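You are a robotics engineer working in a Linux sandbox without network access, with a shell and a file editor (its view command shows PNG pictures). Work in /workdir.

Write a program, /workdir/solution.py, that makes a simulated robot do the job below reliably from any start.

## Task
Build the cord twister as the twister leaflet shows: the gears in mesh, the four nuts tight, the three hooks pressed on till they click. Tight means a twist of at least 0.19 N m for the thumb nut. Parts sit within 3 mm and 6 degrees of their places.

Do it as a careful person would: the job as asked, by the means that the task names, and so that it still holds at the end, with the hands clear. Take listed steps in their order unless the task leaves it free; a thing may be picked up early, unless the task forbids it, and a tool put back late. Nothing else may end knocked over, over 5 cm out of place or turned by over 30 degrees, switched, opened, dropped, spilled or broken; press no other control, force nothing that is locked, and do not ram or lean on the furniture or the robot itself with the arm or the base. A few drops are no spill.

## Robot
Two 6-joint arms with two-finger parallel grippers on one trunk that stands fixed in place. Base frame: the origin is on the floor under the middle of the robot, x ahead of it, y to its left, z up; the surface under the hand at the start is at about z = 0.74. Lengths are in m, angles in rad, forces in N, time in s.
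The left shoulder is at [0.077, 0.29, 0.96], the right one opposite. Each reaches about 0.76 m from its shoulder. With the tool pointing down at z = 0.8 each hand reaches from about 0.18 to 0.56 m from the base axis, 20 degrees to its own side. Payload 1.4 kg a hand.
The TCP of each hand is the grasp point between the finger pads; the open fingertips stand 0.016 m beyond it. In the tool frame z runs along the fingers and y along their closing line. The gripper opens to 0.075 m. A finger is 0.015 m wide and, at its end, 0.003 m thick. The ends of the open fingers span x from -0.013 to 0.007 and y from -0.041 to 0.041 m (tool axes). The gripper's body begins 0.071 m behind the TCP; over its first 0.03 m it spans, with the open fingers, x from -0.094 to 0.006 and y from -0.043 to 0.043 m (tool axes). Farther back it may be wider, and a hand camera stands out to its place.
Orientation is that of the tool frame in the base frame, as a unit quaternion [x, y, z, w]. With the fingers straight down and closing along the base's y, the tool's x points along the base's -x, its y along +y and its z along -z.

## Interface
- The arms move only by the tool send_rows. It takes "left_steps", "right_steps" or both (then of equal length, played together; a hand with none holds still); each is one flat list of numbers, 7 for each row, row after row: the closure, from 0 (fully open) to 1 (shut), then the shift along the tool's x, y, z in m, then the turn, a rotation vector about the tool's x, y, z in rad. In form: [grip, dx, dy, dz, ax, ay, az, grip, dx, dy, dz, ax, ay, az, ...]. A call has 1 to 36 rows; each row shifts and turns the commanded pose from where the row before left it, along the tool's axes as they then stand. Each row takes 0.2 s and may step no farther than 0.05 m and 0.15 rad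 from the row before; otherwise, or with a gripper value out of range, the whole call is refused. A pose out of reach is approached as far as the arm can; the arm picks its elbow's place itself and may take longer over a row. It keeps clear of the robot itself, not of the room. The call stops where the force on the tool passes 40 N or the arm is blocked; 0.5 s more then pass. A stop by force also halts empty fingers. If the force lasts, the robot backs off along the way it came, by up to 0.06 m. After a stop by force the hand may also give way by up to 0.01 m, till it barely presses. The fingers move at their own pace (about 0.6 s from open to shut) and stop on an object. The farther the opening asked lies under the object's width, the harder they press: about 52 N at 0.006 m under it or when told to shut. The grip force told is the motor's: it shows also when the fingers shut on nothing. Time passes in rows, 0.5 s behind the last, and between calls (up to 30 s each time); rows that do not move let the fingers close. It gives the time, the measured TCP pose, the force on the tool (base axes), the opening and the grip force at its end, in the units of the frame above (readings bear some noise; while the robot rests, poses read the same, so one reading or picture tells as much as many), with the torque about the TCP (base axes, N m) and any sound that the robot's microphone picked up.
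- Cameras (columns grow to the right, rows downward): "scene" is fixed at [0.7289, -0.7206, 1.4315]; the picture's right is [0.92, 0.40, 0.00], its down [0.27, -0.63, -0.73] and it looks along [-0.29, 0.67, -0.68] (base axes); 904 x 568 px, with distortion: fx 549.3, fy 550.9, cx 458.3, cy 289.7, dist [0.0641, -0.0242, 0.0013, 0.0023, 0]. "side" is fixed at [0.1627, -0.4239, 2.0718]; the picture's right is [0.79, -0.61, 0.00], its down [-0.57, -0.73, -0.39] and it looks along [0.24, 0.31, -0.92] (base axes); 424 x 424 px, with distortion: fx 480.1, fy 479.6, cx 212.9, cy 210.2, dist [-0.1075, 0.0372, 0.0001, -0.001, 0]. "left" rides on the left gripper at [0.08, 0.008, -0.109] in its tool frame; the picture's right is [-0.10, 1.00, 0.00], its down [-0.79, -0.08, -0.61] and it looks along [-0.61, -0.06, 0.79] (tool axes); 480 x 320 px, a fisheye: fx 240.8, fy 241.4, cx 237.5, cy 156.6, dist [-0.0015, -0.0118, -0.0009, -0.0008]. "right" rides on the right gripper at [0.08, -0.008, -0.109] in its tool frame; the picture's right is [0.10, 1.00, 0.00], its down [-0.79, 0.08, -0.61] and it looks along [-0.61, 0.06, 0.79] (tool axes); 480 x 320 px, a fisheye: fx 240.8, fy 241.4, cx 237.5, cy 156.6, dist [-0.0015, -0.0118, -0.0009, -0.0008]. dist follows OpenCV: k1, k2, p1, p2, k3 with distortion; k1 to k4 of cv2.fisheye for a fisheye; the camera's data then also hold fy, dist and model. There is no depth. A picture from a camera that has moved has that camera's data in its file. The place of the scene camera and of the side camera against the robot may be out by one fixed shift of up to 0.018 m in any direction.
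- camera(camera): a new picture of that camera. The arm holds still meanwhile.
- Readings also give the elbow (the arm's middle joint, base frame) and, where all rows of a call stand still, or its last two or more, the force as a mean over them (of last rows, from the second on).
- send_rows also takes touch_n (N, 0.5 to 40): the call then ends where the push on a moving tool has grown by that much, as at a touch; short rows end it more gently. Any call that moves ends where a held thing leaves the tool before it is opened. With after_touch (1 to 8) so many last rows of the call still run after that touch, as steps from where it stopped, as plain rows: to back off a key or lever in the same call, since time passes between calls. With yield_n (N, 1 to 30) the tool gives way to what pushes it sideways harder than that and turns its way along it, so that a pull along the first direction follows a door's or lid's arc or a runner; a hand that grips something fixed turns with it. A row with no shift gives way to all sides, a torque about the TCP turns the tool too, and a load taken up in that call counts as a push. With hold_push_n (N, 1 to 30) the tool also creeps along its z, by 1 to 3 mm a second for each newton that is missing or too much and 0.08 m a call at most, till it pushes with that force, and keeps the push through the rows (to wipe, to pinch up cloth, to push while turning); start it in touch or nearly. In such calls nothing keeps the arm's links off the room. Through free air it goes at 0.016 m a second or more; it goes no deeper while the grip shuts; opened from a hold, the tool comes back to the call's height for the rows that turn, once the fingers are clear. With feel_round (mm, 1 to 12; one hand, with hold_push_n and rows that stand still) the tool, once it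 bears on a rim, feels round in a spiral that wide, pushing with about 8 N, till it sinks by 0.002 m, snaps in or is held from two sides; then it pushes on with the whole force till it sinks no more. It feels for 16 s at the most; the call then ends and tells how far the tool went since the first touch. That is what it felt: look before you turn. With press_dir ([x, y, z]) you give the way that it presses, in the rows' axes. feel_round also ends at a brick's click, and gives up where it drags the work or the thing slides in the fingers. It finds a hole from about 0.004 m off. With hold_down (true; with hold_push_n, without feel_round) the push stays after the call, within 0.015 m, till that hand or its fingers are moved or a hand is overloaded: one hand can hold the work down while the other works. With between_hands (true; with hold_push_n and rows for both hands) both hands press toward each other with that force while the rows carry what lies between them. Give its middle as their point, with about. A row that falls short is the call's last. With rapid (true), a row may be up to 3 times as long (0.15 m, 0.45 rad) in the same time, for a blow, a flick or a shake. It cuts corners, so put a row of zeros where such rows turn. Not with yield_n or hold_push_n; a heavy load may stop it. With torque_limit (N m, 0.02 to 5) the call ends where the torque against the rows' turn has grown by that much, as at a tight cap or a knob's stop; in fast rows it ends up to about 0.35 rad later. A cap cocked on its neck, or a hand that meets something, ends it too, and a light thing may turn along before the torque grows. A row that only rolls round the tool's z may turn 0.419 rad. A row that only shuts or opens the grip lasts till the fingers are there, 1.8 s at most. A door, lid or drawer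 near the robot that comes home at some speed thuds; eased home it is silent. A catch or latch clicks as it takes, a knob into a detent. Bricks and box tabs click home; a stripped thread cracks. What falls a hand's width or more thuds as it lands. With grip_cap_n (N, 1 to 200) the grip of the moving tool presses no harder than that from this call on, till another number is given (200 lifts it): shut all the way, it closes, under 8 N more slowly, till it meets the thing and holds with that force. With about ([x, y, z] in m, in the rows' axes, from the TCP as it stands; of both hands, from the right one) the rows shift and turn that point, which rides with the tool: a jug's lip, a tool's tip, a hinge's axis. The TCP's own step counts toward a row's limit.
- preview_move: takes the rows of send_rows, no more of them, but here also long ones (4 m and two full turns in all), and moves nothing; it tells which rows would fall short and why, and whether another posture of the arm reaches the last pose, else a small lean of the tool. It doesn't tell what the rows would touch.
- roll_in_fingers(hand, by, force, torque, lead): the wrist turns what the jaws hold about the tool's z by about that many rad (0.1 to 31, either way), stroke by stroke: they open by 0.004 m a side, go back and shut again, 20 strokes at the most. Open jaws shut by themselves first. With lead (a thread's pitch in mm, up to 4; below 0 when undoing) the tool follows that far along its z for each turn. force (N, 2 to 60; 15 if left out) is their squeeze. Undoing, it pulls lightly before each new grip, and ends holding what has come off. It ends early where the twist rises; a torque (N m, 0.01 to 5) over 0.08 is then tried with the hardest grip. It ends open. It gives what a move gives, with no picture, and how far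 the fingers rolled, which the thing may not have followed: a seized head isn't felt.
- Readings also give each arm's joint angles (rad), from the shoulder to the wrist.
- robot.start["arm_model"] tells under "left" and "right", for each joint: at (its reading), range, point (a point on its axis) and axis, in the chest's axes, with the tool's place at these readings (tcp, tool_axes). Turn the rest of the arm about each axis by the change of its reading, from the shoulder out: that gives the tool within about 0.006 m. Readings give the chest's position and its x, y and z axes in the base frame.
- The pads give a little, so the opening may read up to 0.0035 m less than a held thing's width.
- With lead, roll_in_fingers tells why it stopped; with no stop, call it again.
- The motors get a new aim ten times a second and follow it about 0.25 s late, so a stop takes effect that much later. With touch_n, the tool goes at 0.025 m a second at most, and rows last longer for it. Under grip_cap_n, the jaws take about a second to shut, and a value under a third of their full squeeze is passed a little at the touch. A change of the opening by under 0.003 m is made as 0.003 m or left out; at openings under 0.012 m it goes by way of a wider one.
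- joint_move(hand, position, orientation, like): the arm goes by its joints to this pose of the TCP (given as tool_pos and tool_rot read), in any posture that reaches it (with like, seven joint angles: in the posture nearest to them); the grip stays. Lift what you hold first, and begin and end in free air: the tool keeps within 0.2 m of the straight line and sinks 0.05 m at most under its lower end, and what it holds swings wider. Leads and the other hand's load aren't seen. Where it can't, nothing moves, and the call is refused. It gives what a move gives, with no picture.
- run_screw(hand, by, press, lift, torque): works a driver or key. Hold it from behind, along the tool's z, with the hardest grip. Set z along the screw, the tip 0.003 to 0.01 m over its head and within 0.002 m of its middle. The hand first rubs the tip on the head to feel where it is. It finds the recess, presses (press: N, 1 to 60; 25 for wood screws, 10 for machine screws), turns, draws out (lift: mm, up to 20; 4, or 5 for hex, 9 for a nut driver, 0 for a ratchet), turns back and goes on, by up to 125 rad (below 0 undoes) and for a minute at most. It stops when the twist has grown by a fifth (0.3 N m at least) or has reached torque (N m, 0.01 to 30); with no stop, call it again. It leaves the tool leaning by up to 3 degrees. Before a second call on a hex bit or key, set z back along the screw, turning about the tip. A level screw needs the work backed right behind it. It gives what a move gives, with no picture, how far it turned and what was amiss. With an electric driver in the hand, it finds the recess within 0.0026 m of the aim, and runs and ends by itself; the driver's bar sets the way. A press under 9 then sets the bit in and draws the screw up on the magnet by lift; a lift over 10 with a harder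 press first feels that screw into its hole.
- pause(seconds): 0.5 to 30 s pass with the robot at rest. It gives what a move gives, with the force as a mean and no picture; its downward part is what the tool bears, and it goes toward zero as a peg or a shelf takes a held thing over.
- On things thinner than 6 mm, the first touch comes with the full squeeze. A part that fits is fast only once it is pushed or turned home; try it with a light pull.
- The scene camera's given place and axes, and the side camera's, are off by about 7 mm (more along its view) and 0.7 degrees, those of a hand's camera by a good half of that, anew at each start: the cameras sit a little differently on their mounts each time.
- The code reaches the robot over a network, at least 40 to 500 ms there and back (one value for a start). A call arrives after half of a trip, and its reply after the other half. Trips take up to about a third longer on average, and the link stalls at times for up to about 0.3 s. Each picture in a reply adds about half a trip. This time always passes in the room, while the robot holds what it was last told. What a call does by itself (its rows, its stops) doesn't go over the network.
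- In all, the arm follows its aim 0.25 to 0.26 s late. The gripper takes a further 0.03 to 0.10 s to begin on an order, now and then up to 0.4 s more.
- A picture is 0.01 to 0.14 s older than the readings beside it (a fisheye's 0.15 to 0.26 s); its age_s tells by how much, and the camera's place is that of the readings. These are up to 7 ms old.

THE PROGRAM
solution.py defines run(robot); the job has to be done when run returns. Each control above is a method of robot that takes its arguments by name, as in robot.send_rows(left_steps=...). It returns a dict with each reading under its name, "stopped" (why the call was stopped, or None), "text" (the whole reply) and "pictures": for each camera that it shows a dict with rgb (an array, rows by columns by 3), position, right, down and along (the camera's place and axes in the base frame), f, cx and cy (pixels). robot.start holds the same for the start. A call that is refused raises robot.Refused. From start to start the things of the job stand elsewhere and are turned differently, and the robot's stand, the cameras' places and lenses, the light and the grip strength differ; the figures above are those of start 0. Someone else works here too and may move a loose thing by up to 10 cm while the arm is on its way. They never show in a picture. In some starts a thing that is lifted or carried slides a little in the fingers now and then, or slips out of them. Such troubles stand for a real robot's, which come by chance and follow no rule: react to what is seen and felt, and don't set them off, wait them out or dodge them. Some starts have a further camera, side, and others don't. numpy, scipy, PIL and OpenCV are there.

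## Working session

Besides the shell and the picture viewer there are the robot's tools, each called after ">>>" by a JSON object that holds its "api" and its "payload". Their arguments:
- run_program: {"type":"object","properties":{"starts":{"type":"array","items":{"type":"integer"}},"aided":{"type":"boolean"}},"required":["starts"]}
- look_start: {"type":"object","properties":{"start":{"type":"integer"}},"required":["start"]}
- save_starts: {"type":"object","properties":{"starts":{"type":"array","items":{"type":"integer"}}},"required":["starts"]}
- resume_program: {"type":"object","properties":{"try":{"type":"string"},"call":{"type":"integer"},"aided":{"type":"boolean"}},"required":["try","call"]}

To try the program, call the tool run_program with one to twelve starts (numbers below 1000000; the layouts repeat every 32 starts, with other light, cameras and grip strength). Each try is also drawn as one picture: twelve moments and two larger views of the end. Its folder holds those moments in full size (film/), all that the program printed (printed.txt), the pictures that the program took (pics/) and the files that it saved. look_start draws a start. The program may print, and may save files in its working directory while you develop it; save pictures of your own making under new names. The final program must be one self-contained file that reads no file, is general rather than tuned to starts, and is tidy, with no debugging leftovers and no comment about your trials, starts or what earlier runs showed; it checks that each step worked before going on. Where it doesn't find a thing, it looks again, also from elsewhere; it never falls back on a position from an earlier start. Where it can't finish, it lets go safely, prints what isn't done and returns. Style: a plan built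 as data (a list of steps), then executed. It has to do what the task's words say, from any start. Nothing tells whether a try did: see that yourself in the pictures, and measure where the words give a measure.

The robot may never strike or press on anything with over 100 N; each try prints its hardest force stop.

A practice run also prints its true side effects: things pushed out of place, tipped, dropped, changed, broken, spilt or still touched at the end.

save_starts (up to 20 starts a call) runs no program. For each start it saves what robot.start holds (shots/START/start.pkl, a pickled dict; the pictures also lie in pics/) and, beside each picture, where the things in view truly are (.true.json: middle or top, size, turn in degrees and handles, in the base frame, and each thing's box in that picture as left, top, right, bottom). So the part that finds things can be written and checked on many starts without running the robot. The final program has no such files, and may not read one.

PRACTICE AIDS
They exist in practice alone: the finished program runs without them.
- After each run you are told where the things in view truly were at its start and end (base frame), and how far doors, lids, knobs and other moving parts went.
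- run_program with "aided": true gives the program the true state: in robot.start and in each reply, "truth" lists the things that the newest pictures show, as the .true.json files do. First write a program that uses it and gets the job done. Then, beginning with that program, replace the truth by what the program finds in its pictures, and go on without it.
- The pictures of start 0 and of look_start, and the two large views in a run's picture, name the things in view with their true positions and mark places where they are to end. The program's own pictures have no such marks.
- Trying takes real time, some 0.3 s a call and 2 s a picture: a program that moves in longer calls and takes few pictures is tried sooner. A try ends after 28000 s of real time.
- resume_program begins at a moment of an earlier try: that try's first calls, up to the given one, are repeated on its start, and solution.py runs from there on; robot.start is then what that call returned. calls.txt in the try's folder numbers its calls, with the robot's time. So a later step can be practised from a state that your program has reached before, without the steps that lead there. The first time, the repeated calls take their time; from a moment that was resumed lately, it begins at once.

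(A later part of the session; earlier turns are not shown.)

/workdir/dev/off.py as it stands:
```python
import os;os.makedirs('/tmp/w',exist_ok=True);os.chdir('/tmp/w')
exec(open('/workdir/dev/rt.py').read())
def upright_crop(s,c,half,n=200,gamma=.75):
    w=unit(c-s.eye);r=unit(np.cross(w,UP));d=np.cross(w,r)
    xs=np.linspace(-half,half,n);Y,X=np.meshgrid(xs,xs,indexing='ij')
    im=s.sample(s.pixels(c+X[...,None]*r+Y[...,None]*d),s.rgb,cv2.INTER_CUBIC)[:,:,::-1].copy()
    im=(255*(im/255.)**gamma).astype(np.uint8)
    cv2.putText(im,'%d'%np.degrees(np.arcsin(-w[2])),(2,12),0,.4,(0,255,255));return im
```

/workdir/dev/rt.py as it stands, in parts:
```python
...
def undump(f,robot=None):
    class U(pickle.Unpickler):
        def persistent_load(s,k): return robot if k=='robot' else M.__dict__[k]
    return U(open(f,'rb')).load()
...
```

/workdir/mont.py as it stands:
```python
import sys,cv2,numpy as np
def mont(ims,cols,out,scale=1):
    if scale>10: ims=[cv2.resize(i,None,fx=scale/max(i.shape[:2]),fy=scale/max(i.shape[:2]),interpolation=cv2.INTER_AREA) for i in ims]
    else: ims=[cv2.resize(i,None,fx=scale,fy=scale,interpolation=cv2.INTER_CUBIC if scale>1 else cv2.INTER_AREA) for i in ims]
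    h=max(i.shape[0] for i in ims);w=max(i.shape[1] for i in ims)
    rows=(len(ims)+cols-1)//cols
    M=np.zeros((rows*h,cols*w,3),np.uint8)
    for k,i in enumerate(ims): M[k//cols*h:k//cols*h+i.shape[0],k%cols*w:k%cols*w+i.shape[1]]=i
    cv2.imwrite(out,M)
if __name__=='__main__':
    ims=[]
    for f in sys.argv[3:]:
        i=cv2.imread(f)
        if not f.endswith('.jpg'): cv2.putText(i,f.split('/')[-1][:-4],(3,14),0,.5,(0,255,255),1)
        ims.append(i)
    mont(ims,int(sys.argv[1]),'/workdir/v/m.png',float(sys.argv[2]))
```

```bash
cd /workdir && cat src/n_push.py src/d_parts.py
```

```text
# ---------------------------------------------------------------- parts that cannot be gripped where they lie

TILE = 6 * MM
STRETCHES = np.array([10, 20, 30, 45, 60, 75, 90, 105, 120]) * MM


class Ways:
    """How long the way is for a pushed part, from each tile of the bench to a roomy place within easy reach."""

    def __init__(self, cell, part):
        self.base, self.start = cell.base, apply(part.frame, part.kind.core)
        x, y = np.meshgrid(*[np.arange(low, high, TILE) for low, high in BENCH.T], indexing="ij")
        points = apply(cell.base.frame, np.dstack([x, y, 0 * x]))
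        level, radius = apply(part.frame, part.shape.skin)[:, 2].min(), 9 * MM

        def room(size):
            """How far a ball of this size on the part's level could be shifted, if it touches something."""
            centres = points * [1, 1, 0] + (level + size + 3 * MM) * UP
            return np.min([body.distance(centres) for body in cell.fixtures[2:3] + cell.others(part)], 0) - size

        far = np.min([np.linalg.norm((points - hand.arm.root)[..., :2], axis=-1) for hand in cell.hands], 0)
        near_part = np.linalg.norm((points - self.start)[..., :2], axis=-1) < 2 * TILE
        self.free = ((room(radius) > 0) | near_part) & (x > BENCH[0, 0] + 20 * MM)
        toll = (1 + (np.maximum(far - 0.6, 0) / 0.06) ** 2 + (room(22 * MM) < 0) + 3 * (room(radius) < 0)
                + (bench_level(cell.base, points) < min(level - 4 * MM, MAT_LEVEL)) + 100 * ~self.free) * TILE
        self.length = np.where((far < 0.55) & (room(45 * MM) > 2.9 * MM) & (x > MAT.low[0] + 25 * MM), 0, 99.0)
        for _ in range(150):
            around = np.pad(self.length, 1, constant_values=99)
            for i, j in itertools.product(range(3), repeat=2):
                onward = around[i:i + len(x), j:j + len(x.T)] + toll * np.hypot(i - 1, j - 1)
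                self.length = np.minimum(self.length, onward)

    def gains(self, way):
        """By how much each of the stretches in the direction way shortens the way; nothing beyond an obstacle."""
        local = apply(inverse(self.base.frame), self.start + np.outer(np.r_[0, STRETCHES], way))[:, :2]
        tiles = np.clip((local - BENCH[0]) / TILE, 0, np.array(self.free.shape) - 1).T
        length = map_coordinates(self.length, tiles, order=1)
        return (length[0] - length[1:]) * np.cumprod(self.free[tuple(tiles.round().astype(int))][1:])


class Pusher:
    """What a hand pushes with: a fingertip, or for more reach the end of a load, which is a body in the tool's axes."""

    def __init__(self, hand, gap, load=None):
        self.hand, self.gap, self.balls = hand, gap, hand.balls(gap, load)
        self.front = hand_balls(gap)[hand_balls(gap)[:, 2] > -25 * MM]
        if load:
            rims = [ring_marks(x, y, z, radius, 3 * MM) for x, y, low, top, radius in load.shape.bulk.cylinders
                    for z in np.linspace(low, top, 2 + int((top - low) / (4 * MM)))]
            self.front = np.vstack([self.front[::4], np.pad(apply(load.frame, np.vstack(rims)[:, :3]), ((0, 0), (0, 1)))])

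    def poses(self, part, way, height):
        """Tool poses that put the tip at the height behind the part, and how broad the pusher's front is there."""
        hand, balls, core = self.hand, self.front, apply(part.frame, part.kind.core)
        sway, tilt, roll = grid(*map(np.radians, (range(-60, 61, 12), range(0, 76, 3), range(-120, 121, 12))))
        axes = tool_axes(heading(core - hand.arm.root) + sway, tilt) @ about("z", roll)
        axes = axes[hand.margin(pose(axes, core - axes @ balls[balls[:, 2].argmax(), :3])) > -0.15]
        frame = np.array([way, np.cross(UP, way), UP])
        ahead, aside, up = np.moveaxis(frame @ axes @ balls[:, :3].T, 1, 0)
        ahead, up = ahead + balls[:, 3], up - balls[:, 3]
        tip, skin = up.argmin(1), (apply(part.frame, part.shape.skin) - core) @ frame.T
        rise = up - up.min(1, keepdims=True)
        low = (rise + height - core[2] < skin[:, 2].max()) & (abs(balls[:, 1] - balls[tip, 1:2]) < 30 * MM)
        foremost = np.where(low, ahead, -1).max(1)
        front = low & (ahead > foremost[:, None] - 2.5 * MM) & (rise < 12 * MM)
        left, right = np.where(front, aside, -1).max(1), np.where(front, aside, 1).min(1)
        places = np.c_[skin[:, 0].min() - RUN_UP - foremost, -(left + right) / 2, height - core[2] - up.min(1)]
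        tools = pose(axes, core + places @ frame)
        good = front.any(1) & (balls[tip, 2] > 12 * MM) & (lowest_point(self.balls, tools) > height - 0.5 * MM)
        return tools[good], (left - right)[good]


RUN_UP = 5 * MM


class Push:
    """A straight push: the first tool pose, the shift, and by about how much it shortens the part's way."""

    def __init__(self, worth, pusher=None, start=None, shift=None):
        self.worth, self.pusher, self.start, self.shift = worth, pusher, start, shift


def plan_push(cell, part, pushers=(), skip=()):
    """The best push of the part, with the pushers or else with the hands as they are, as if skip were not there."""
    pushers = pushers or [Pusher(hand, gap, hand.load) for hand in cell.hands
                          for gap in ([hand.width] if hand.part else [0, OPENING])]
    ways, extent = Ways(cell, part), apply(part.frame, part.shape.skin)[:, 2]
    heights = [height for height in extent.min() + np.array([4, 10.5, 22]) * MM if height < extent.max() - 3 * MM]
    headings = [(ways.gains(way), way) for way in about("z", np.radians(np.arange(0, 360, 15)))[:, :, 0]]
    best = Push(1 * MM)
    for gains, way in sorted(headings, key=lambda entry: -entry[0].max()):
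        for height, pusher in itertools.product(heights, pushers):
            worth, hand = 1 - 25 * (height - heights[0]), pusher.hand
            if 0.75 * worth * gains.max() < best.worth:
                continue
            tools, fronts = pusher.poses(part, way, height)
            merit = worth * np.clip(0.4 + fronts / (16 * MM), 0, 1) / (1 + hand.staleness(tools))
            bodies, ease, alive = cell.obstacles(hand, [part, *skip]), np.ones(len(tools)), np.arange(len(tools))

            def sift(shift, bodies, balls=pusher.balls):
                """Those of the poses that are still worth trying after they have been tested at the shift."""
                frames = shifted(tools[alive], shift)
                ease[alive] = np.minimum(ease[alive], np.interp(hand.margin(frames), [0.02, 0.021, 0.3], [0, 0.7, 1]))
                kept = merit[alive] * ease[alive] * gains.max() > best.worth
                room = clearance(balls, frames[kept], bodies) / MM if kept.any() else []
                ease[alive[kept]] = np.minimum(ease[alive[kept]], np.interp(room, [-2, -1.9, 2, 3.4], [0, 0.15, 0.6, 1]))
                return alive[merit[alive] * ease[alive] * gains.max() > best.worth]

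            alive = sift(0 * UP, bodies, pusher.balls[::7])
            alive = alive[np.argsort(-(merit * ease)[alive])[:300]]
            for rise in (0, 15 * MM, HOVER):
                alive = sift(rise * UP, bodies + [part])
            for stretch, gain in zip(STRETCHES[:gains.argmax() + 1], gains):
                alive = alive[fronts[alive] > (stretch - 45 * MM) / 7]
                alive = sift((stretch + RUN_UP) * way, bodies)
                for k in alive[np.argsort(-(merit * ease)[alive])[:1]]:
                    if merit[k] * ease[k] * gain > best.worth:
                        best = Push(merit[k] * ease[k] * gain, pusher, tools[k], stretch * way)
    return best


def plan_rake(cell, part, gear, to_beat):
    """The move that takes the drive gear by its upper end, if its long shaft can then do better than to_beat."""
    dislikes = abs(DRIVE.slants - 45 * DEG) / (10 * DEG) + (65 * MM - DRIVE.grasps[:, 2, 3]) / (12 * MM)
    best = None
    for hand in cell.hands if to_beat < 45 * MM else []:
        move = plan_move([hand], gear, [(gear.frame, 0)], [], lambda hand: cell.obstacles(hand, [gear]), dislikes)
        if move:
            rake = Pusher(hand, move.width, Body(DRIVE_GEAR, inverse(move.pick) @ gear.frame))
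            worth = plan_push(cell, part, [rake], [gear]).worth
            best, to_beat = (move, worth) if worth > to_beat else (best, to_beat)
    return best


class Fetcher(Handler):
    """Brings parts out of places where the fingers cannot get round them."""

    def push(self, part, push):
        """Pushes the part some way toward a better place. Tells whether there was such a push."""
        if push.pusher is None:
            return False
        hand, start, shift = push.pusher.hand, push.start, push.shift
        hand.gap = 0 if hand.part else push.pusher.gap
        hand.tried.append(start)
        shot = self.look_from(hand, shifted(start, HOVER * UP))
        if hand.part:
            tip = hand.load.frame[:3, 3]
            self.inspect(hand, shot)
            start = start @ pose(place=tip - hand.load.frame[:3, 3])
        seen, score, _ = track(part, shot, self.others(part) + hand.held())
        if score > LEAST_FIT and np.linalg.norm(seen.middle - part.middle) < 8 * MM:
            start = shifted(start, (seen.middle - part.middle) * [1, 1, 0.5])
        part.unsure, hand.exit = True, hand.aim
        hand.go([start], rest=2, stride=8 * MM)
        hand.settle(start, 1.5 * MM, 1)
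        hand.go([shifted(hand.aim, shift + 1.6 * RUN_UP * unit(shift))], rest=3, stride=5 * MM)
        part.frame = shifted(part.frame, shift)
        hand.exit = hand.within_reach(shifted(hand.aim, HOVER * UP - RUN_UP * unit(shift)))
        hand.withdraw()
        self.look_anew(part)
        return True

    def relocate(self, part, move):
        move.hand.tried.append(move.pick)
        self.pick(part, move)
        self.regain()

    def grip_on(self, part, bodies):
        """A move that takes the part where it lies, among the fixtures and the bodies."""
        idle = {hand: self.obstacles(hand, self.parts) for hand in self.hands}
        return plan_move(self.hands, part, [(part.frame, 0)], [], lambda hand: idle[hand] + bodies)

    def shaded(self):
        """The parts that would be hard to grip behind the finished twister, each with a move that takes it now."""
        far = [part for part in self.parts
               if part.kind in (SLEEVE, THUMB_NUT, STRAND_HOOK) and part.middle[0] > self.base.frame[0, 3]]
        return [(part, self.grip_on(part, [other for other in self.parts if other is not part]))
                for part in far if not is_easy(self.grip_on(part, [Body(TWISTER, self.base.frame)]))]


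def is_easy(move):
    return move is not None and move.cost < 6

# ---------------------------------------------------------------- the kit (mm)

TABLE_LEVEL, MAT_LEVEL, PLATE_LEVEL = 0.740, 0.748, 0.778
SHAFT_CIRCLE = 40.5
BUSHES = [(0.0, 0.0)] + [(SHAFT_CIRCLE * np.cos(a), SHAFT_CIRCLE * np.sin(a)) for a in np.radians([0, 120, 240])]
STUDS = [(58.0, 58.0), (58.0, -58.0), (-58.0, 58.0), (-58.0, -58.0)]
BUSH_TOP, STUD_TOP = 12.2, 54.3

BASE = Shape(
    cylinders=[(x, y, 0, BUSH_TOP, 9.3) for x, y in BUSHES] + [(x, y, 0, STUD_TOP, 2.8) for x, y in STUDS],
    hulls=[box((-78, -78, -8), (78, 78, 0))],
    marks=[square_marks(78, 78, 0), square_marks(78, 78, -8)]
    + [ring_marks(x, y, z, r) for x, y in BUSHES for z, r in ((0, 9.3), (BUSH_TOP, 9.3), (BUSH_TOP, 3.5))],
    sides=[(x, y, 0, BUSH_TOP, 9.3) for x, y in BUSHES])


def gear_shape(teeth, root, tip, bottom, top, hub_top, height):
    hub, shaft = 7.9, 3.7
    flank = np.array([(root, -2.15), (tip, -1.0), (tip, 1.0), (root, 2.15)])
    marks = [ring_marks(0, 0, z, r) for z, r in ((top, hub), (hub_top, hub), (hub_top, shaft), (height, 2.3))]
    hulls = []
    for spin in about("z", np.arange(teeth) * 2 * np.pi / teeth):
        faces = [np.c_[flank, [z] * 4] @ spin.T for z in (bottom, top)]
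        hulls.append(np.vstack(faces))
        for a, b, c, d in faces:
            marks += [path_marks([a, b]), path_marks([c, d]), np.r_[(b + c) / 2, unit(c - b)][None]]
    round_parts = [(0, 0, 0, height, shaft), (0, 0, top, hub_top, hub)]
    return Shape(round_parts + [(0, 0, bottom, top, root)], hulls, marks,
                 sides=[(0, 0, 1, bottom, shaft), round_parts[1], (0, 0, hub_top, height - 2, shaft)],
                 bulk=Shape(round_parts + [(0, 0, bottom, top, tip)]))


DRIVE_GEAR = gear_shape(20, 22.0, 27.0, 34.0, 43.2, 54.5, 70.0)
DRIVE_DISC = Shape([(0, 0, 34, 43.2, 25.5), (0, 0, 43.2, 54.5, 7.9)])
SMALL_GEAR = gear_shape(12, 12.0, 16.9, 11.7, 20.8, 32.2, 52.0)
SPACER = Shape([(0, 0, 0, 35.5, 7.9)], marks=[ring_marks(0, 0, z, r) for z in (0, 35.5) for r in (7.9, 3.8)])
NUT = Shape([(0, 0, 0, 6, 6.9), (0, 0, 6, 14, 12.4)],
            marks=[ring_marks(0, 0, z, r) for z, r in ((0, 3.1), (0, 6.9), (6, 6.9), (6, 12.4), (14, 12.4), (14, 3.1))])
HOOK = Shape([(0, 0, 0, 17, 8.7)], marks=[ring_marks(0, 0, z, r) for z, r in ((0, 3.9), (0, 8.7), (17, 8.7))],
             wire=[(0, 0, 17), (0, 0, 23.5)] + [(6.9 * np.cos(a), 0, 33.2 + 6.9 * np.sin(a))
                                                for a in np.radians(np.arange(-45, 176, 20))],
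             bulk=Shape([(0, 0, 0, 17, 8.7), (0, 0, 17, 25, 1.5), (0, 0, 25, 41, 8)]))
COVER = Shape(
    cylinders=[(0, 0, 4, 22.5, 10.8)], hulls=[box((-72, -72, 0), (72, 72, 4))],
    marks=[square_marks(72, 72, 0), square_marks(72, 72, 4)]
    + [ring_marks(0, 0, z, r) for z, r in ((4, 10.8), (22.5, 10.8), (22.5, 4.3))]
    + [ring_marks(x, y, 4, 3.7) for x, y in STUDS] + [ring_marks(x, y, 4, 6.9) for x, y in BUSHES[1:]])
SHAFT_END = Shape([(0, 0, 41, 51, 3.7)], marks=[ring_marks(0, 0, 52.5, 2.3)])
TWISTER = Shape(hulls=[box((-72, -72, 0), (72, 72, 58))])

# The work station, in the axes of the base.
MAT = Shape(hulls=[box((-205, -322, -60), (125, 320, -30))])
STOPS = Shape(hulls=[box((-82, -82, -30), (82, 82, -21))])
RACK = Shape(hulls=[box((-171, 155, -30), (85, 195.5, 8))])
RACK_HOLES = [(-25, 175), (-85, 175), (-145, 175)]
RAILS = Shape(hulls=[box((-25, -268, -30), (95, -180, -14))])
LEAFLET = Shape(hulls=[[(x, y, z) for y in (-212, 212) for x, z in ((0, 0), (158, 276), (212, 0))]])
LEAFLET_PLACE = np.array([175, 38, -36]) * MM
TABLE = Shape(hulls=[box((-245, -1000, -136), (1000, 1000, -38))])

# The robot's own stand, in the robot's axes.
STAND = Shape(cylinders=[(60, y, 850, 1000, 75) for y in (-300, 300)],
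              hulls=[box((-100, -450, 794), (177, 450, 866)), box((-100, -125, 600), (125, 125, 808))])
```

```bash
cd /workdir && ls runs/039_start62 runs/039_start62/film | head -60; grep -n "gear cover" runs/039_start62/log.txt | cut -c1-170; cat src/i_grasp.py src/g_space.py
```

```text
runs/039_start62:
calls.txt
cc
cp_0.pkl
cp_1.pkl
cp_10.pkl
cp_10e.pkl
cp_2.pkl
cp_3.pkl
cp_4.pkl
cp_5.pkl
cp_6.pkl
cp_7.pkl
cp_8.pkl
cp_9.pkl
film
film.png
id
ins
log.txt
ov
pics
printed.txt
program.py
solution.py

runs/039_start62/film:
00_0s.png
01_52s.png
02_104s.png
03_176s.png
04_298s.png
05_470s.png
06_734s.png
07_906s.png
08_1118s.png
09_1387s.png
10_1718s.png
11_2083s.png

# ---------------------------------------------------------------- grasps

SPARE_GAP, THIN = 10 * MM, 10 * MM
FLIPPED = about("x", np.pi)


def pad_contact(points):
    """Which points (x, y, z in the tool's axes) lie between the finger pads."""
    x, z = points[..., 0] / MM, points[..., 2] / MM
    return (z < 15.5) & (z > -14) & (x < 6) & (x > np.interp(-z, -FINGER_CUTS[:, 0], FINGER_CUTS[:, 1]) + 1)


class Kind:
    """A kind of part, of which the kit has count.

    It shows on the chart's layer colour, at the height over the bench. holds are the round sections (bottom, top,
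    diameter) that the fingers may pinch. tilts are those at which it lies on a flat top, leans those at which it may
    lean on an edge. rests maps the tilts at which it may be let go to the tilts at which it then lies. teeth is how
    often its outline repeats in a turn, 0 if it is round. meshes tells that its turn matters, and flips that both
    ends are alike. proof is how well its outline has to fit the pictures.
    """

    def __init__(self, name, count, shape, colour, height, holds, tilts, leans=(), rests=(), teeth=0, meshes=False,
                 flips=False, proof=0.43):
        self.name, self.count, self.shape, self.colour, self.height = name, count, shape, colour, height * MM
        self.tilts, self.leans, self.rests = tilts, leans, dict(rests)
        self.teeth, self.meshes, self.flips, self.proof = teeth, meshes, flips, proof
        self.core = np.mean(holds[0][:2]) * MM * UP
        tables = [self.pinches(*np.array(hold) * MM) for hold in holds]
        self.grasps, self.widths, self.flaws = (np.concatenate(column) for column in zip(*tables))
        self.slants = np.arctan2(self.grasps[:, 0, 2], -self.grasps[:, 2, 2])

    def pinches(self, bottom, top, width):
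        """Tool poses in the part's axes that close along its y, with their widths and what each lacks in hold."""
        pads = np.array([(-4, 0, 0), (-2, 0, 5), (0, 0, 9), (0, 0, 12.5), (-4, 0, 12.5), (3, 0, 12.5)]) * MM
        heights = np.linspace(bottom + 2 * MM, top - 2 * MM, 2 + int((top - bottom) / (7 * MM)))
        tilt, pad, height = grid(np.radians(np.arange(-180, 180, 5)), np.arange(len(pads)), heights)
        axes = tool_axes(0, tilt)
        grasps = pose(axes, np.outer(height, UP) - (axes @ pads[pad][..., None])[..., 0])
        line = apply(inverse(grasps), np.outer(np.arange(bottom + 0.25 * MM, top, 0.5 * MM), UP))
        errors = 1.5 * MM * np.array([(1, 0, 0), (-1, 0, 0), (0, 0, 1), (0, 0, -1)])
        contact = np.min([pad_contact(line + error).sum(1) for error in errors], 0) * 0.5 * MM
        free = clearance(hand_balls(width + 4 * MM), grasps, [Body(self.shape, pose())])
        good = (contact > 1.9 * MM) & (free > 1.5 * MM)
        ahead = np.min([clearance(hand_balls(width + SPARE_GAP), shifted(grasps, 3 * MM * grasps[:, :3, :3] @ error),
                                  [Body(self.shape, pose())]) for error in unit(errors[:3])], 0)
        on_hub = [clearance(hand_balls(width + 4 * MM), shifted(grasps, -sag * MM * UP), [Body(self.shape, pose())]) < 0
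                  for sag in (2.5, 3.5, 4.5)]
        flaws = (1.5 * np.clip(1 - contact / (10 * MM), 0, 1) ** 2 + np.array([0, 0, 0.1, 0.5, 1.2, 1.2])[pad]
                 + 0.4 * np.clip(1 - ahead / (2 * MM), 0, 1) + 0.5 * (width < THIN) * np.sum(on_hub, 0))
        return grasps[good], np.full(good.sum(), width), flaws[good]


class Stances:
    """The ways in which the hands can hold a part at any of the given frames, each with a cost.

    The costs first count reach and height alone; check adds the nearness of obstacles.
    """

    def __init__(self, hands, kind, frames, grasps, widths):
        self.hands, self.kind, self.frames = hands, kind, frames
        rise = frames[:, 2, :3] @ grasps[:, :3, :3].transpose(2, 1, 0)
        at, grasp = np.nonzero((rise[2] < -0.15) & (rise[0] < 0.7) & (abs(rise[1]) < 0.55))
        floors = np.minimum(apply(frames, kind.shape.skin)[..., 2].min(1), MAT_LEVEL).clip(TABLE_LEVEL)
        columns = []
        for k, hand in enumerate(hands):
            balls = hand.balls(20 * MM)
            balls = balls[ConvexHull(balls[:, :3]).vertices]
            for piece in np.array_split(np.arange(len(at)), 1 + len(at) // 20000):
                tools = frames[at[piece]] @ grasps[grasp[piece]]
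                margin = hand.margin(tools)
                heights = tools[:, 2, 3:] + tools[:, 2, :3] @ balls[:, :3].T - balls[:, 3]
                room = np.minimum(heights.min(1) - TABLE_LEVEL, heights[:, balls[:, 2] > 0].min(1) - floors[at[piece]])
                good = (margin > 0.02) & (room > LEAST_ROOM)
                tools, piece = tools[good], piece[good]
                cost = (np.clip(1 - margin[good] / 0.4, 0, 1) ** 2 + 0.6 * (1 + tools[:, 2, 2])
                        + 2 * abs(tools[:, 2, 1]) + 0.05 * abs(hand.joints(tools)[:, 5]) + hand.staleness(tools))
                columns.append((np.full(len(piece), k), at[piece], grasp[piece], tools, cost, crowding(room[good])))
        self.hand, self.at, self.grasp, self.tools, self.plain, crowded = map(np.concatenate, zip(*columns))
        self.widths, self.cost = widths[self.grasp], self.plain + crowded
        self.checked, self.ways = np.zeros(len(self.cost), bool), np.tile(UP, (len(self.cost), 1))

    def check(self, chosen, obstacles):
        """Finds the way in and out of the chosen stances, straight up or along the fingers, and their true costs."""
        own = [Body(self.kind.shape, pose())]
        for k, width in set(zip(self.hand[chosen], self.widths[chosen])):
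            these = chosen[(self.hand[chosen] == k) & (self.widths[chosen] == width)]
            hand, tools = self.hands[k], self.tools[these]
            balls, bodies = hand.balls(width + SPARE_GAP), obstacles(hand)
            to_part = inverse(self.frames[self.at[these]])

            def scrapes(ways):
                return np.any([clearance(balls, to_part @ shifted(tools, s * MM * ways), own) < 1.5 * MM
                               for s in (6, 14, 24)], 0)

            ways = np.where(scrapes(UP)[:, None], -tools[:, :3, 2], UP)
            path = [tools, shifted(tools, 15 * MM * UP), shifted(tools, HOVER * ways)]
            room = np.min([clearance(balls, frames, bodies) - extra * MM for frames, extra in zip(path, (0, 1, 3))], 0)
            blocked = (room < LEAST_ROOM) | scrapes(ways) | (hand.margin(path[2]) < 0.01)
            self.cost[these] = np.where(blocked, np.inf, self.plain[these] + crowding(room))
            self.checked[these], self.ways[these] = True, ways


HOVER, LEAST_ROOM = 35 * MM, 1.5 * MM


def crowding(room):
    return 2 * np.clip(1 - room / (6 * MM), 0, 1) ** 2


def spins(frame, start=0.0):
    return frame @ pose(about("z", start + np.radians(np.arange(0, 360, 10))))


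def laid_on(shape, axes, spot):
    """The frame with these axes in which the shape stands on the spot."""
    middle, lowest = axes @ shape.middle, (shape.skin @ axes[2]).min()
    return pose(axes, spot - [middle[0], middle[1], lowest])


def resting_frames(kind, spot):
    """Frames in which the part may be let go on the spot, and a label of the pose that each one ends in."""
    frames, labels = [], []
    for (tilt, rest), sign, yaw in itertools.product(kind.rests.items(), (1, -1), range(0, 360, 20)):
        if tilt or sign > 0:
            frames.append(laid_on(kind.shape, about("z", yaw * DEG) @ about("y", sign * tilt * DEG), spot))
            labels.append((*spot, rest, (yaw + 90 - 90 * sign) % 360 if rest % 180 else 0))
    return frames, labels


class Move:
    """One pick and put: the hand, its pose and way out at either end, and the part's frame at the far end."""

    def __init__(self, part, stances, pick, put, final, cost):
        self.hand, self.width = stances.hands[stances.hand[pick]], stances.widths[pick]
        self.pick, self.put, self.final, self.cost = stances.tools[pick], stances.tools[put], final, cost
        self.pick_way, self.put_way = stances.ways[pick], stances.ways[put]
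        self.goal = self.put @ inverse(self.pick) @ part.frame


def plan_move(hands, part, goals, spots, obstacles, dislikes=None):
    """The first move of the cheapest chain that takes the part to a goal, setting it down on spots if need be.

    goals are pairs of a frame and a cost, and dislikes further costs of the kind's grasps for the last move.
    The search runs over poses of the part and grasps, linked by stances.
    """
    kind, axes = part.kind, part.frame[:3, :3]
    level = np.arctan2(-axes[2, 1], -axes[2, 0]) if abs(axes[2, 2]) < 0.99 else 0.0
    ends = [(frame, cost) for frame, cost in goals] + [(flipped(f, kind), cost) for f, cost in goals if kind.flips]
    frames = [spins(frame, level) for frame in [part.frame] + [frame for frame, _ in ends]]
    extra = np.repeat([0] + [cost for _, cost in ends], 36)
    places = [0] * 36 + [1] * 36 * len(ends)
    phases = list(np.arange(len(places)) % (36 // np.gcd(36, kind.teeth))) if kind.meshes else [0] * len(places)
    names = {}
    for spot in spots:
        resting, labels = resting_frames(kind, spot)
        frames.append(np.array(resting).reshape(-1, 4, 4))
        places += [names.setdefault(label, 2 + len(names)) for label in labels]
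    stances = Stances(hands, kind, np.concatenate(frames), kind.grasps, kind.widths)
    padding = np.zeros(len(places) - len(extra), int)
    place, extra, phase = (np.r_[column, padding][stances.at] for column in (places, extra, phases))
    _, grasp = np.unique((phase * 2 + stances.hand) * len(kind.grasps) + stances.grasp, return_inverse=True)
    flaws = kind.flaws[stances.grasp]
    if dislikes is not None:
        extra = extra + (place == 1) * dislikes[stances.grasp]

    def least(index, values):
        found = np.full(max(len(names) + 2, index.max(initial=0) + 1), np.inf)
        np.minimum.at(found, index, values)
        return found

    def spread_from(source, leave, arrive):
        """Least costs from the source pose to each stance's pose and grasp."""
        at_pose = np.where(np.arange(len(names) + 2) == source, 0, np.inf)
        for _ in range(4 if spots else 1):
            in_hand = least(grasp, at_pose[place] + leave)
            at_pose = np.minimum(at_pose, least(place, in_hand[grasp] + arrive))
        return at_pose[place], in_hand[grasp]

    for _ in range(200):
        picks = np.where(place == 1, np.inf, stances.cost + flaws + 3 * (place > 1))
        puts = np.where(place == 0, np.inf, stances.cost + extra)
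        before_pick, before_put = spread_from(0, picks, puts)
        after_put, after_pick = spread_from(1, puts, picks)
        through = np.minimum(before_pick + picks + after_pick, before_put + puts + after_put)
        best = through.min(initial=np.inf)
        if np.isinf(best):
            return None
        if np.all(stances.checked[through < best + 1e-6]):
            pick = np.where(place == 0, picks + after_pick, np.inf).argmin()
            put = np.where(grasp == grasp[pick], puts + after_put, np.inf).argmin()
            return Move(part, stances, pick, put, place[put] == 1, best)
        waiting = np.flatnonzero(~stances.checked & np.isfinite(through))
        stances.check(waiting[np.argsort(through[waiting])[:150]], obstacles)
    return None


def flipped(frame, kind):
    return frame @ pose(FLIPPED, 2 * kind.shape.middle[2] * UP)


DRIVE = Kind("drive gear", 1, DRIVE_GEAR, "red", 30, [(43.2, 54.5, 15.8), (54.5, 68, 7.4), (34, 43.2, 53.5)],
             (0, 54, 133), (40, 68, 106, 120), {54: 54, 40: 54, 70: 54}, teeth=20)
PINION = Kind("small gear", 3, SMALL_GEAR, "detail", 16, [(20.8, 32.2, 15.8), (32.2, 50, 7.4)],
              (0, 39, 115), (25, 55, 98, 128), {39: 39, 55: 39}, teeth=12, meshes=True)
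SLEEVE = Kind("spacer", 4, SPACER, "dark", 14, [(0, 35.5, 15.8)],
              (0, 90), (74,), {0: 0, 90: 90, 180: 180}, flips=True, proof=0.56)
THUMB_NUT = Kind("thumb nut", 4, NUT, "yellow", 8, [(6, 14, 24.8)],
                 (0, 46, 90, 180), (14, 30, 60, 75, 110, 135, 160),
                 {0: 0, 12: 0, 50: 50, 65: 50, 90: 90, 100: 90, 180: 180}, proof=0.55)
STRAND_HOOK = Kind("hook", 3, HOOK, "detail", 8, [(0, 17, 17.4)],
                   (0, 90), (55, 73, 107), {0: 0, 12: 0, 90: 90}, teeth=1, proof=0.45)
LID = Kind("cover", 1, COVER, "yellow", 12, [(4, 22.5, 21.6)], (0,), teeth=1, meshes=True, proof=0.55)
KINDS = (LID, DRIVE, PINION, THUMB_NUT, SLEEVE, STRAND_HOOK)


class Part(Body):
    """A part of the kit. seat is where it has been fitted, and unsure tells that it may have moved."""

    def __init__(self, kind, frame, doubt):
        super().__init__(kind.shape, frame, doubt)
        self.kind, self.seat, self.unsure = kind, None, False

# ---------------------------------------------------------------- free space

def between(start, goal, count):
    return nudged(start, np.linspace(0, 1, count + 1)[:, None] * difference(goal, start))


def lengths(path, place, spin):
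    """The lengths of a path's pieces, in units of place metres or spin radians, whichever is more."""
    steps = difference(path[1:], path[:-1])
    return np.maximum(np.linalg.norm(steps[:, :3], axis=1) / place, np.linalg.norm(steps[:, 3:], axis=1) / spin)


def clearance(balls, frames, bodies):
    """For each frame, the least gap between the balls that ride on it and the bodies."""
    points = apply(frames, balls[:, :3])
    low, high = points.min((0, 1)), points.max((0, 1))
    least = np.full(len(frames), 0.05)
    for body in bodies:
        if np.linalg.norm(body.middle - np.clip(body.middle, low, high)) < body.shape.radius + 0.1:
            near = body.distance(frames[:, :3, 3], 0.35) < 0.35
            gaps = body.distance(points[near], 0.1) - balls[:, 3]
            least[near] = np.minimum(least[near], gaps.min(1, initial=1))
    return least


def route(hand, start, goal, bodies, least_level, room=20 * MM):
    """Waypoints from start to goal that keep the hand and its load off the bodies; None if there are none."""
    balls = hand.balls(max(hand.gap, hand.width), hand.load)

    def allowed(frames):
        return np.clip(hand.joints(frames), hand.arm.low, hand.arm.high)

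    def raised(frames, level):
        lift = np.maximum(level - lowest_point(balls, frames), 0)
        return hand.frame_at(allowed(shifted(frames, np.outer(lift, UP))))

    short = np.linalg.norm(goal[:2, 3] - start[:2, 3]) < 40 * MM
    options = []
    for level in [0] * int(short) + list(np.arange(least_level, 0.97, 0.025)):
        first, last = allowed(raised(np.array([start, goal]), level))
        middle = raised(hand.frame_at(np.linspace(first, last, 3 + int(abs(last - first).max() / 0.025))), level)
        rise, sink = (between(a, b, 1 + int(lengths(np.array([a, b]), 8 * MM, 0.04)[0]))
                      for a, b in ((start, middle[0]), (middle[-1], goal)))
        path = np.concatenate([rise[:-1], middle, sink[1:]])
        gaps = clearance(balls, path, bodies)
        way = np.r_[0, np.cumsum(lengths(path, 1, 10))]
        lack = np.minimum(room, np.minimum(gaps[0] + 0.1 * way, gaps[-1] + 0.1 * (way[-1] - way))) - gaps
        if lack.max() < 2 * MM:
            return paced(path, gaps)
        if gaps[len(rise) - 1:].min() > min(gaps[-1], 4 * MM) - 2 * MM:
            options.append((lack[len(rise) - 1:].max() + 0.02 * level, path, gaps))
    return paced(*min(options, key=lambda option: option[0])[1:]) if options else None


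def paced(path, gaps):
    """Waypoints along the path, one for each row: the closer to something, the slower."""
    beats = np.r_[0, np.cumsum(lengths(path, np.clip(gaps[1:], 0.012, 0.043), 0.135))]
    at = np.interp(np.linspace(0, beats[-1], 2 + int(beats[-1])), beats, np.arange(len(path)))[1:]
    piece = np.minimum(at.astype(int), len(path) - 2)
    return nudged(path[piece], (at - piece)[:, None] * difference(path[piece + 1], path[piece]))


def viewpoints(hand, target, distances, rolls=(-80, -40, 0, 40, 80), sides=(0,)):
    """Reachable tool poses that put the target in the camera's view, with the lines of sight and their lengths."""
    sway, tilt, roll, lean, side, distance = grid(*map(np.radians, (range(-60, 61, 15), range(-20, 61, 10), rolls,
                                                                   (14, 21), sides)), distances)
    axes = tool_axes(heading(target - hand.arm.root) + sway, tilt) @ about("z", roll)
    sights = (axes @ unit(np.c_[-np.tan(lean), np.tan(side), np.ones(len(lean))])[..., None])[..., 0]
    frames = pose(axes, target - distance[:, None] * sights - axes @ hand.mount[:3, 3])
    reached = hand.margin(frames) > 0.08
    return frames[reached], sights[reached], distance[reached]


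def view_costs(sights, distances, elevation):
    return distances / 0.07 + abs(np.arcsin(-sights[:, 2]) - elevation) / (14 * DEG)


def lowest_point(balls, frames):
    return (frames[:, 2, 3:] + frames[:, 2, :3] @ balls[:, :3].T - balls[:, 3]).min(1)
```

```bash
cd /workdir && python mont.py 3 520 runs/039_start62/film/0[0-5]*.png; python - <<'E'
exec(open('/workdir/dev/off.py').read())
import glob
for f in sorted(glob.glob('/workdir/runs/039_start62/id/*.pkl')):
    d=undump(f)
    c=[t for t in d[-1] if t['name']=='gear cover']
    if c: print(f[-7:],c[0]['centre'],c[0]['yaw'],c[0]['tilt'])
E
```

```text
000.pkl [0.672, -0.157, 0.775] -90.0 0
002.pkl [0.672, -0.157, 0.775] -90.0 0
004.pkl [0.672, -0.157, 0.775] -90.0 0
006.pkl [0.672, -0.157, 0.775] -90.0 0
008.pkl [0.672, -0.157, 0.775] -90.0 0
010.pkl [0.672, -0.157, 0.775] -90.0 0
012.pkl [0.672, -0.157, 0.775] -90.0 0
014.pkl [0.672, -0.157, 0.775] -90.0 0
016.pkl [0.672, -0.157, 0.775] -90.0 0
018.pkl [0.672, -0.157, 0.775] -90.0 0
020.pkl [0.672, -0.157, 0.775] -90.0 0
022.pkl [0.672, -0.157, 0.775] -90.0 0
024.pkl [0.672, -0.157, 0.775] -90.0 0
026.pkl [0.672, -0.157, 0.775] -90.0 0
028.pkl [0.672, -0.157, 0.775] -90.0 0
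030.pkl [0.672, -0.157, 0.775] -90.0 0
048.pkl [0.672, -0.157, 0.775] -90.0 0
050.pkl [0.672, -0.157, 0.775] -90.0 0
054.pkl [0.672, -0.157, 0.775] -90.0 0
058.pkl [0.672, -0.157, 0.775] -90.0 0
062.pkl [0.672, -0.157, 0.775] -90.0 0
066.pkl [0.672, -0.157, 0.775] -90.0 0
068.pkl [0.672, -0.157, 0.775] -90.0 0
072.pkl [0.672, -0.157, 0.775] -90.0 0
074.pkl [0.672, -0.157, 0.775] -90.0 0
077.pkl [0.672, -0.157, 0.775] -90.0 0
080.pkl [0.672, -0.157, 0.775] -90.0 0
082.pkl [0.672, -0.157, 0.775] -90.0 0
126.pkl [0.68, -0.161, 0.775] -57.0 0
128.pkl [0.68, -0.161, 0.775] -57.0 0
131.pkl [0.68, -0.161, 0.775] -57.0 0
133.pkl [0.68, -0.161, 0.775] -57.0 0
136.pkl [0.68, -0.161, 0.775] -57.0 0
138.pkl [0.68, -0.161, 0.775] -57.0 0
141.pkl [0.68, -0.161, 0.775] -57.0 0
143.pkl [0.68, -0.161, 0.775] -57.0 0
146.pkl [0.68, -0.161, 0.775] -57.0 0
148.pkl [0.68, -0.161, 0.775] -57.0 0
151.pkl [0.68, -0.161, 0.775] -57.0 0
153.pkl [0.68, -0.161, 0.775] -57.0 0
156.pkl [0.68, -0.161, 0.775] -57.0 0
158.pkl [0.68, -0.161, 0.775] -57.0 0
160.pkl [0.68, -0.161, 0.775] -57.0 0
162.pkl [0.68, -0.161, 0.775] -57.0 0
164.pkl [0.68, -0.161, 0.775] -57.0 0
167.pkl [0.68, -0.161, 0.775] -57.0 0
169.pkl [0.68, -0.161, 0.775] -57.0 0
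172.pkl [0.68, -0.161, 0.775] -57.0 0
174.pkl [0.68, -0.161, 0.775] -57.0 0
177.pkl [0.68, -0.161, 0.775] -57.0 0
179.pkl [0.68, -0.161, 0.775] -57.0 0
181.pkl [0.68, -0.161, 0.775] -57.0 0
183.pkl [0.68, -0.161, 0.775] -57.0 0
185.pkl [0.68, -0.161, 0.775] -57.0 0
188.pkl [0.68, -0.161, 0.775] -57.0 0
190.pkl [0.68, -0.161, 0.775] -57.0 0
192.pkl [0.68, -0.161, 0.775] -57.0 0
194.pkl [0.68, -0.161, 0.775] -57.0 0
197.pkl [0.68, -0.161, 0.775] -57.0 0
199.pkl [0.68, -0.161, 0.775] -57.0 0
202.pkl [0.68, -0.161, 0.775] -57.0 0
204.pkl [0.68, -0.161, 0.775] -57.0 0
207.pkl [0.68, -0.161, 0.775] -57.0 0
209.pkl [0.68, -0.161, 0.775] -57.0 0
211.pkl [0.68, -0.161, 0.775] -57.0 0
213.pkl [0.68, -0.161, 0.775] -57.0 0
216.pkl [0.68, -0.161, 0.775] -57.0 0
218.pkl [0.68, -0.161, 0.775] -57.0 0
221.pkl [0.68, -0.161, 0.775] -57.0 0
223.pkl [0.68, -0.161, 0.775] -57.0 0
226.pkl [0.68, -0.161, 0.775] -57.0 0
228.pkl [0.68, -0.161, 0.775] -57.0 0
230.pkl [0.68, -0.161, 0.775] -57.0 0
```

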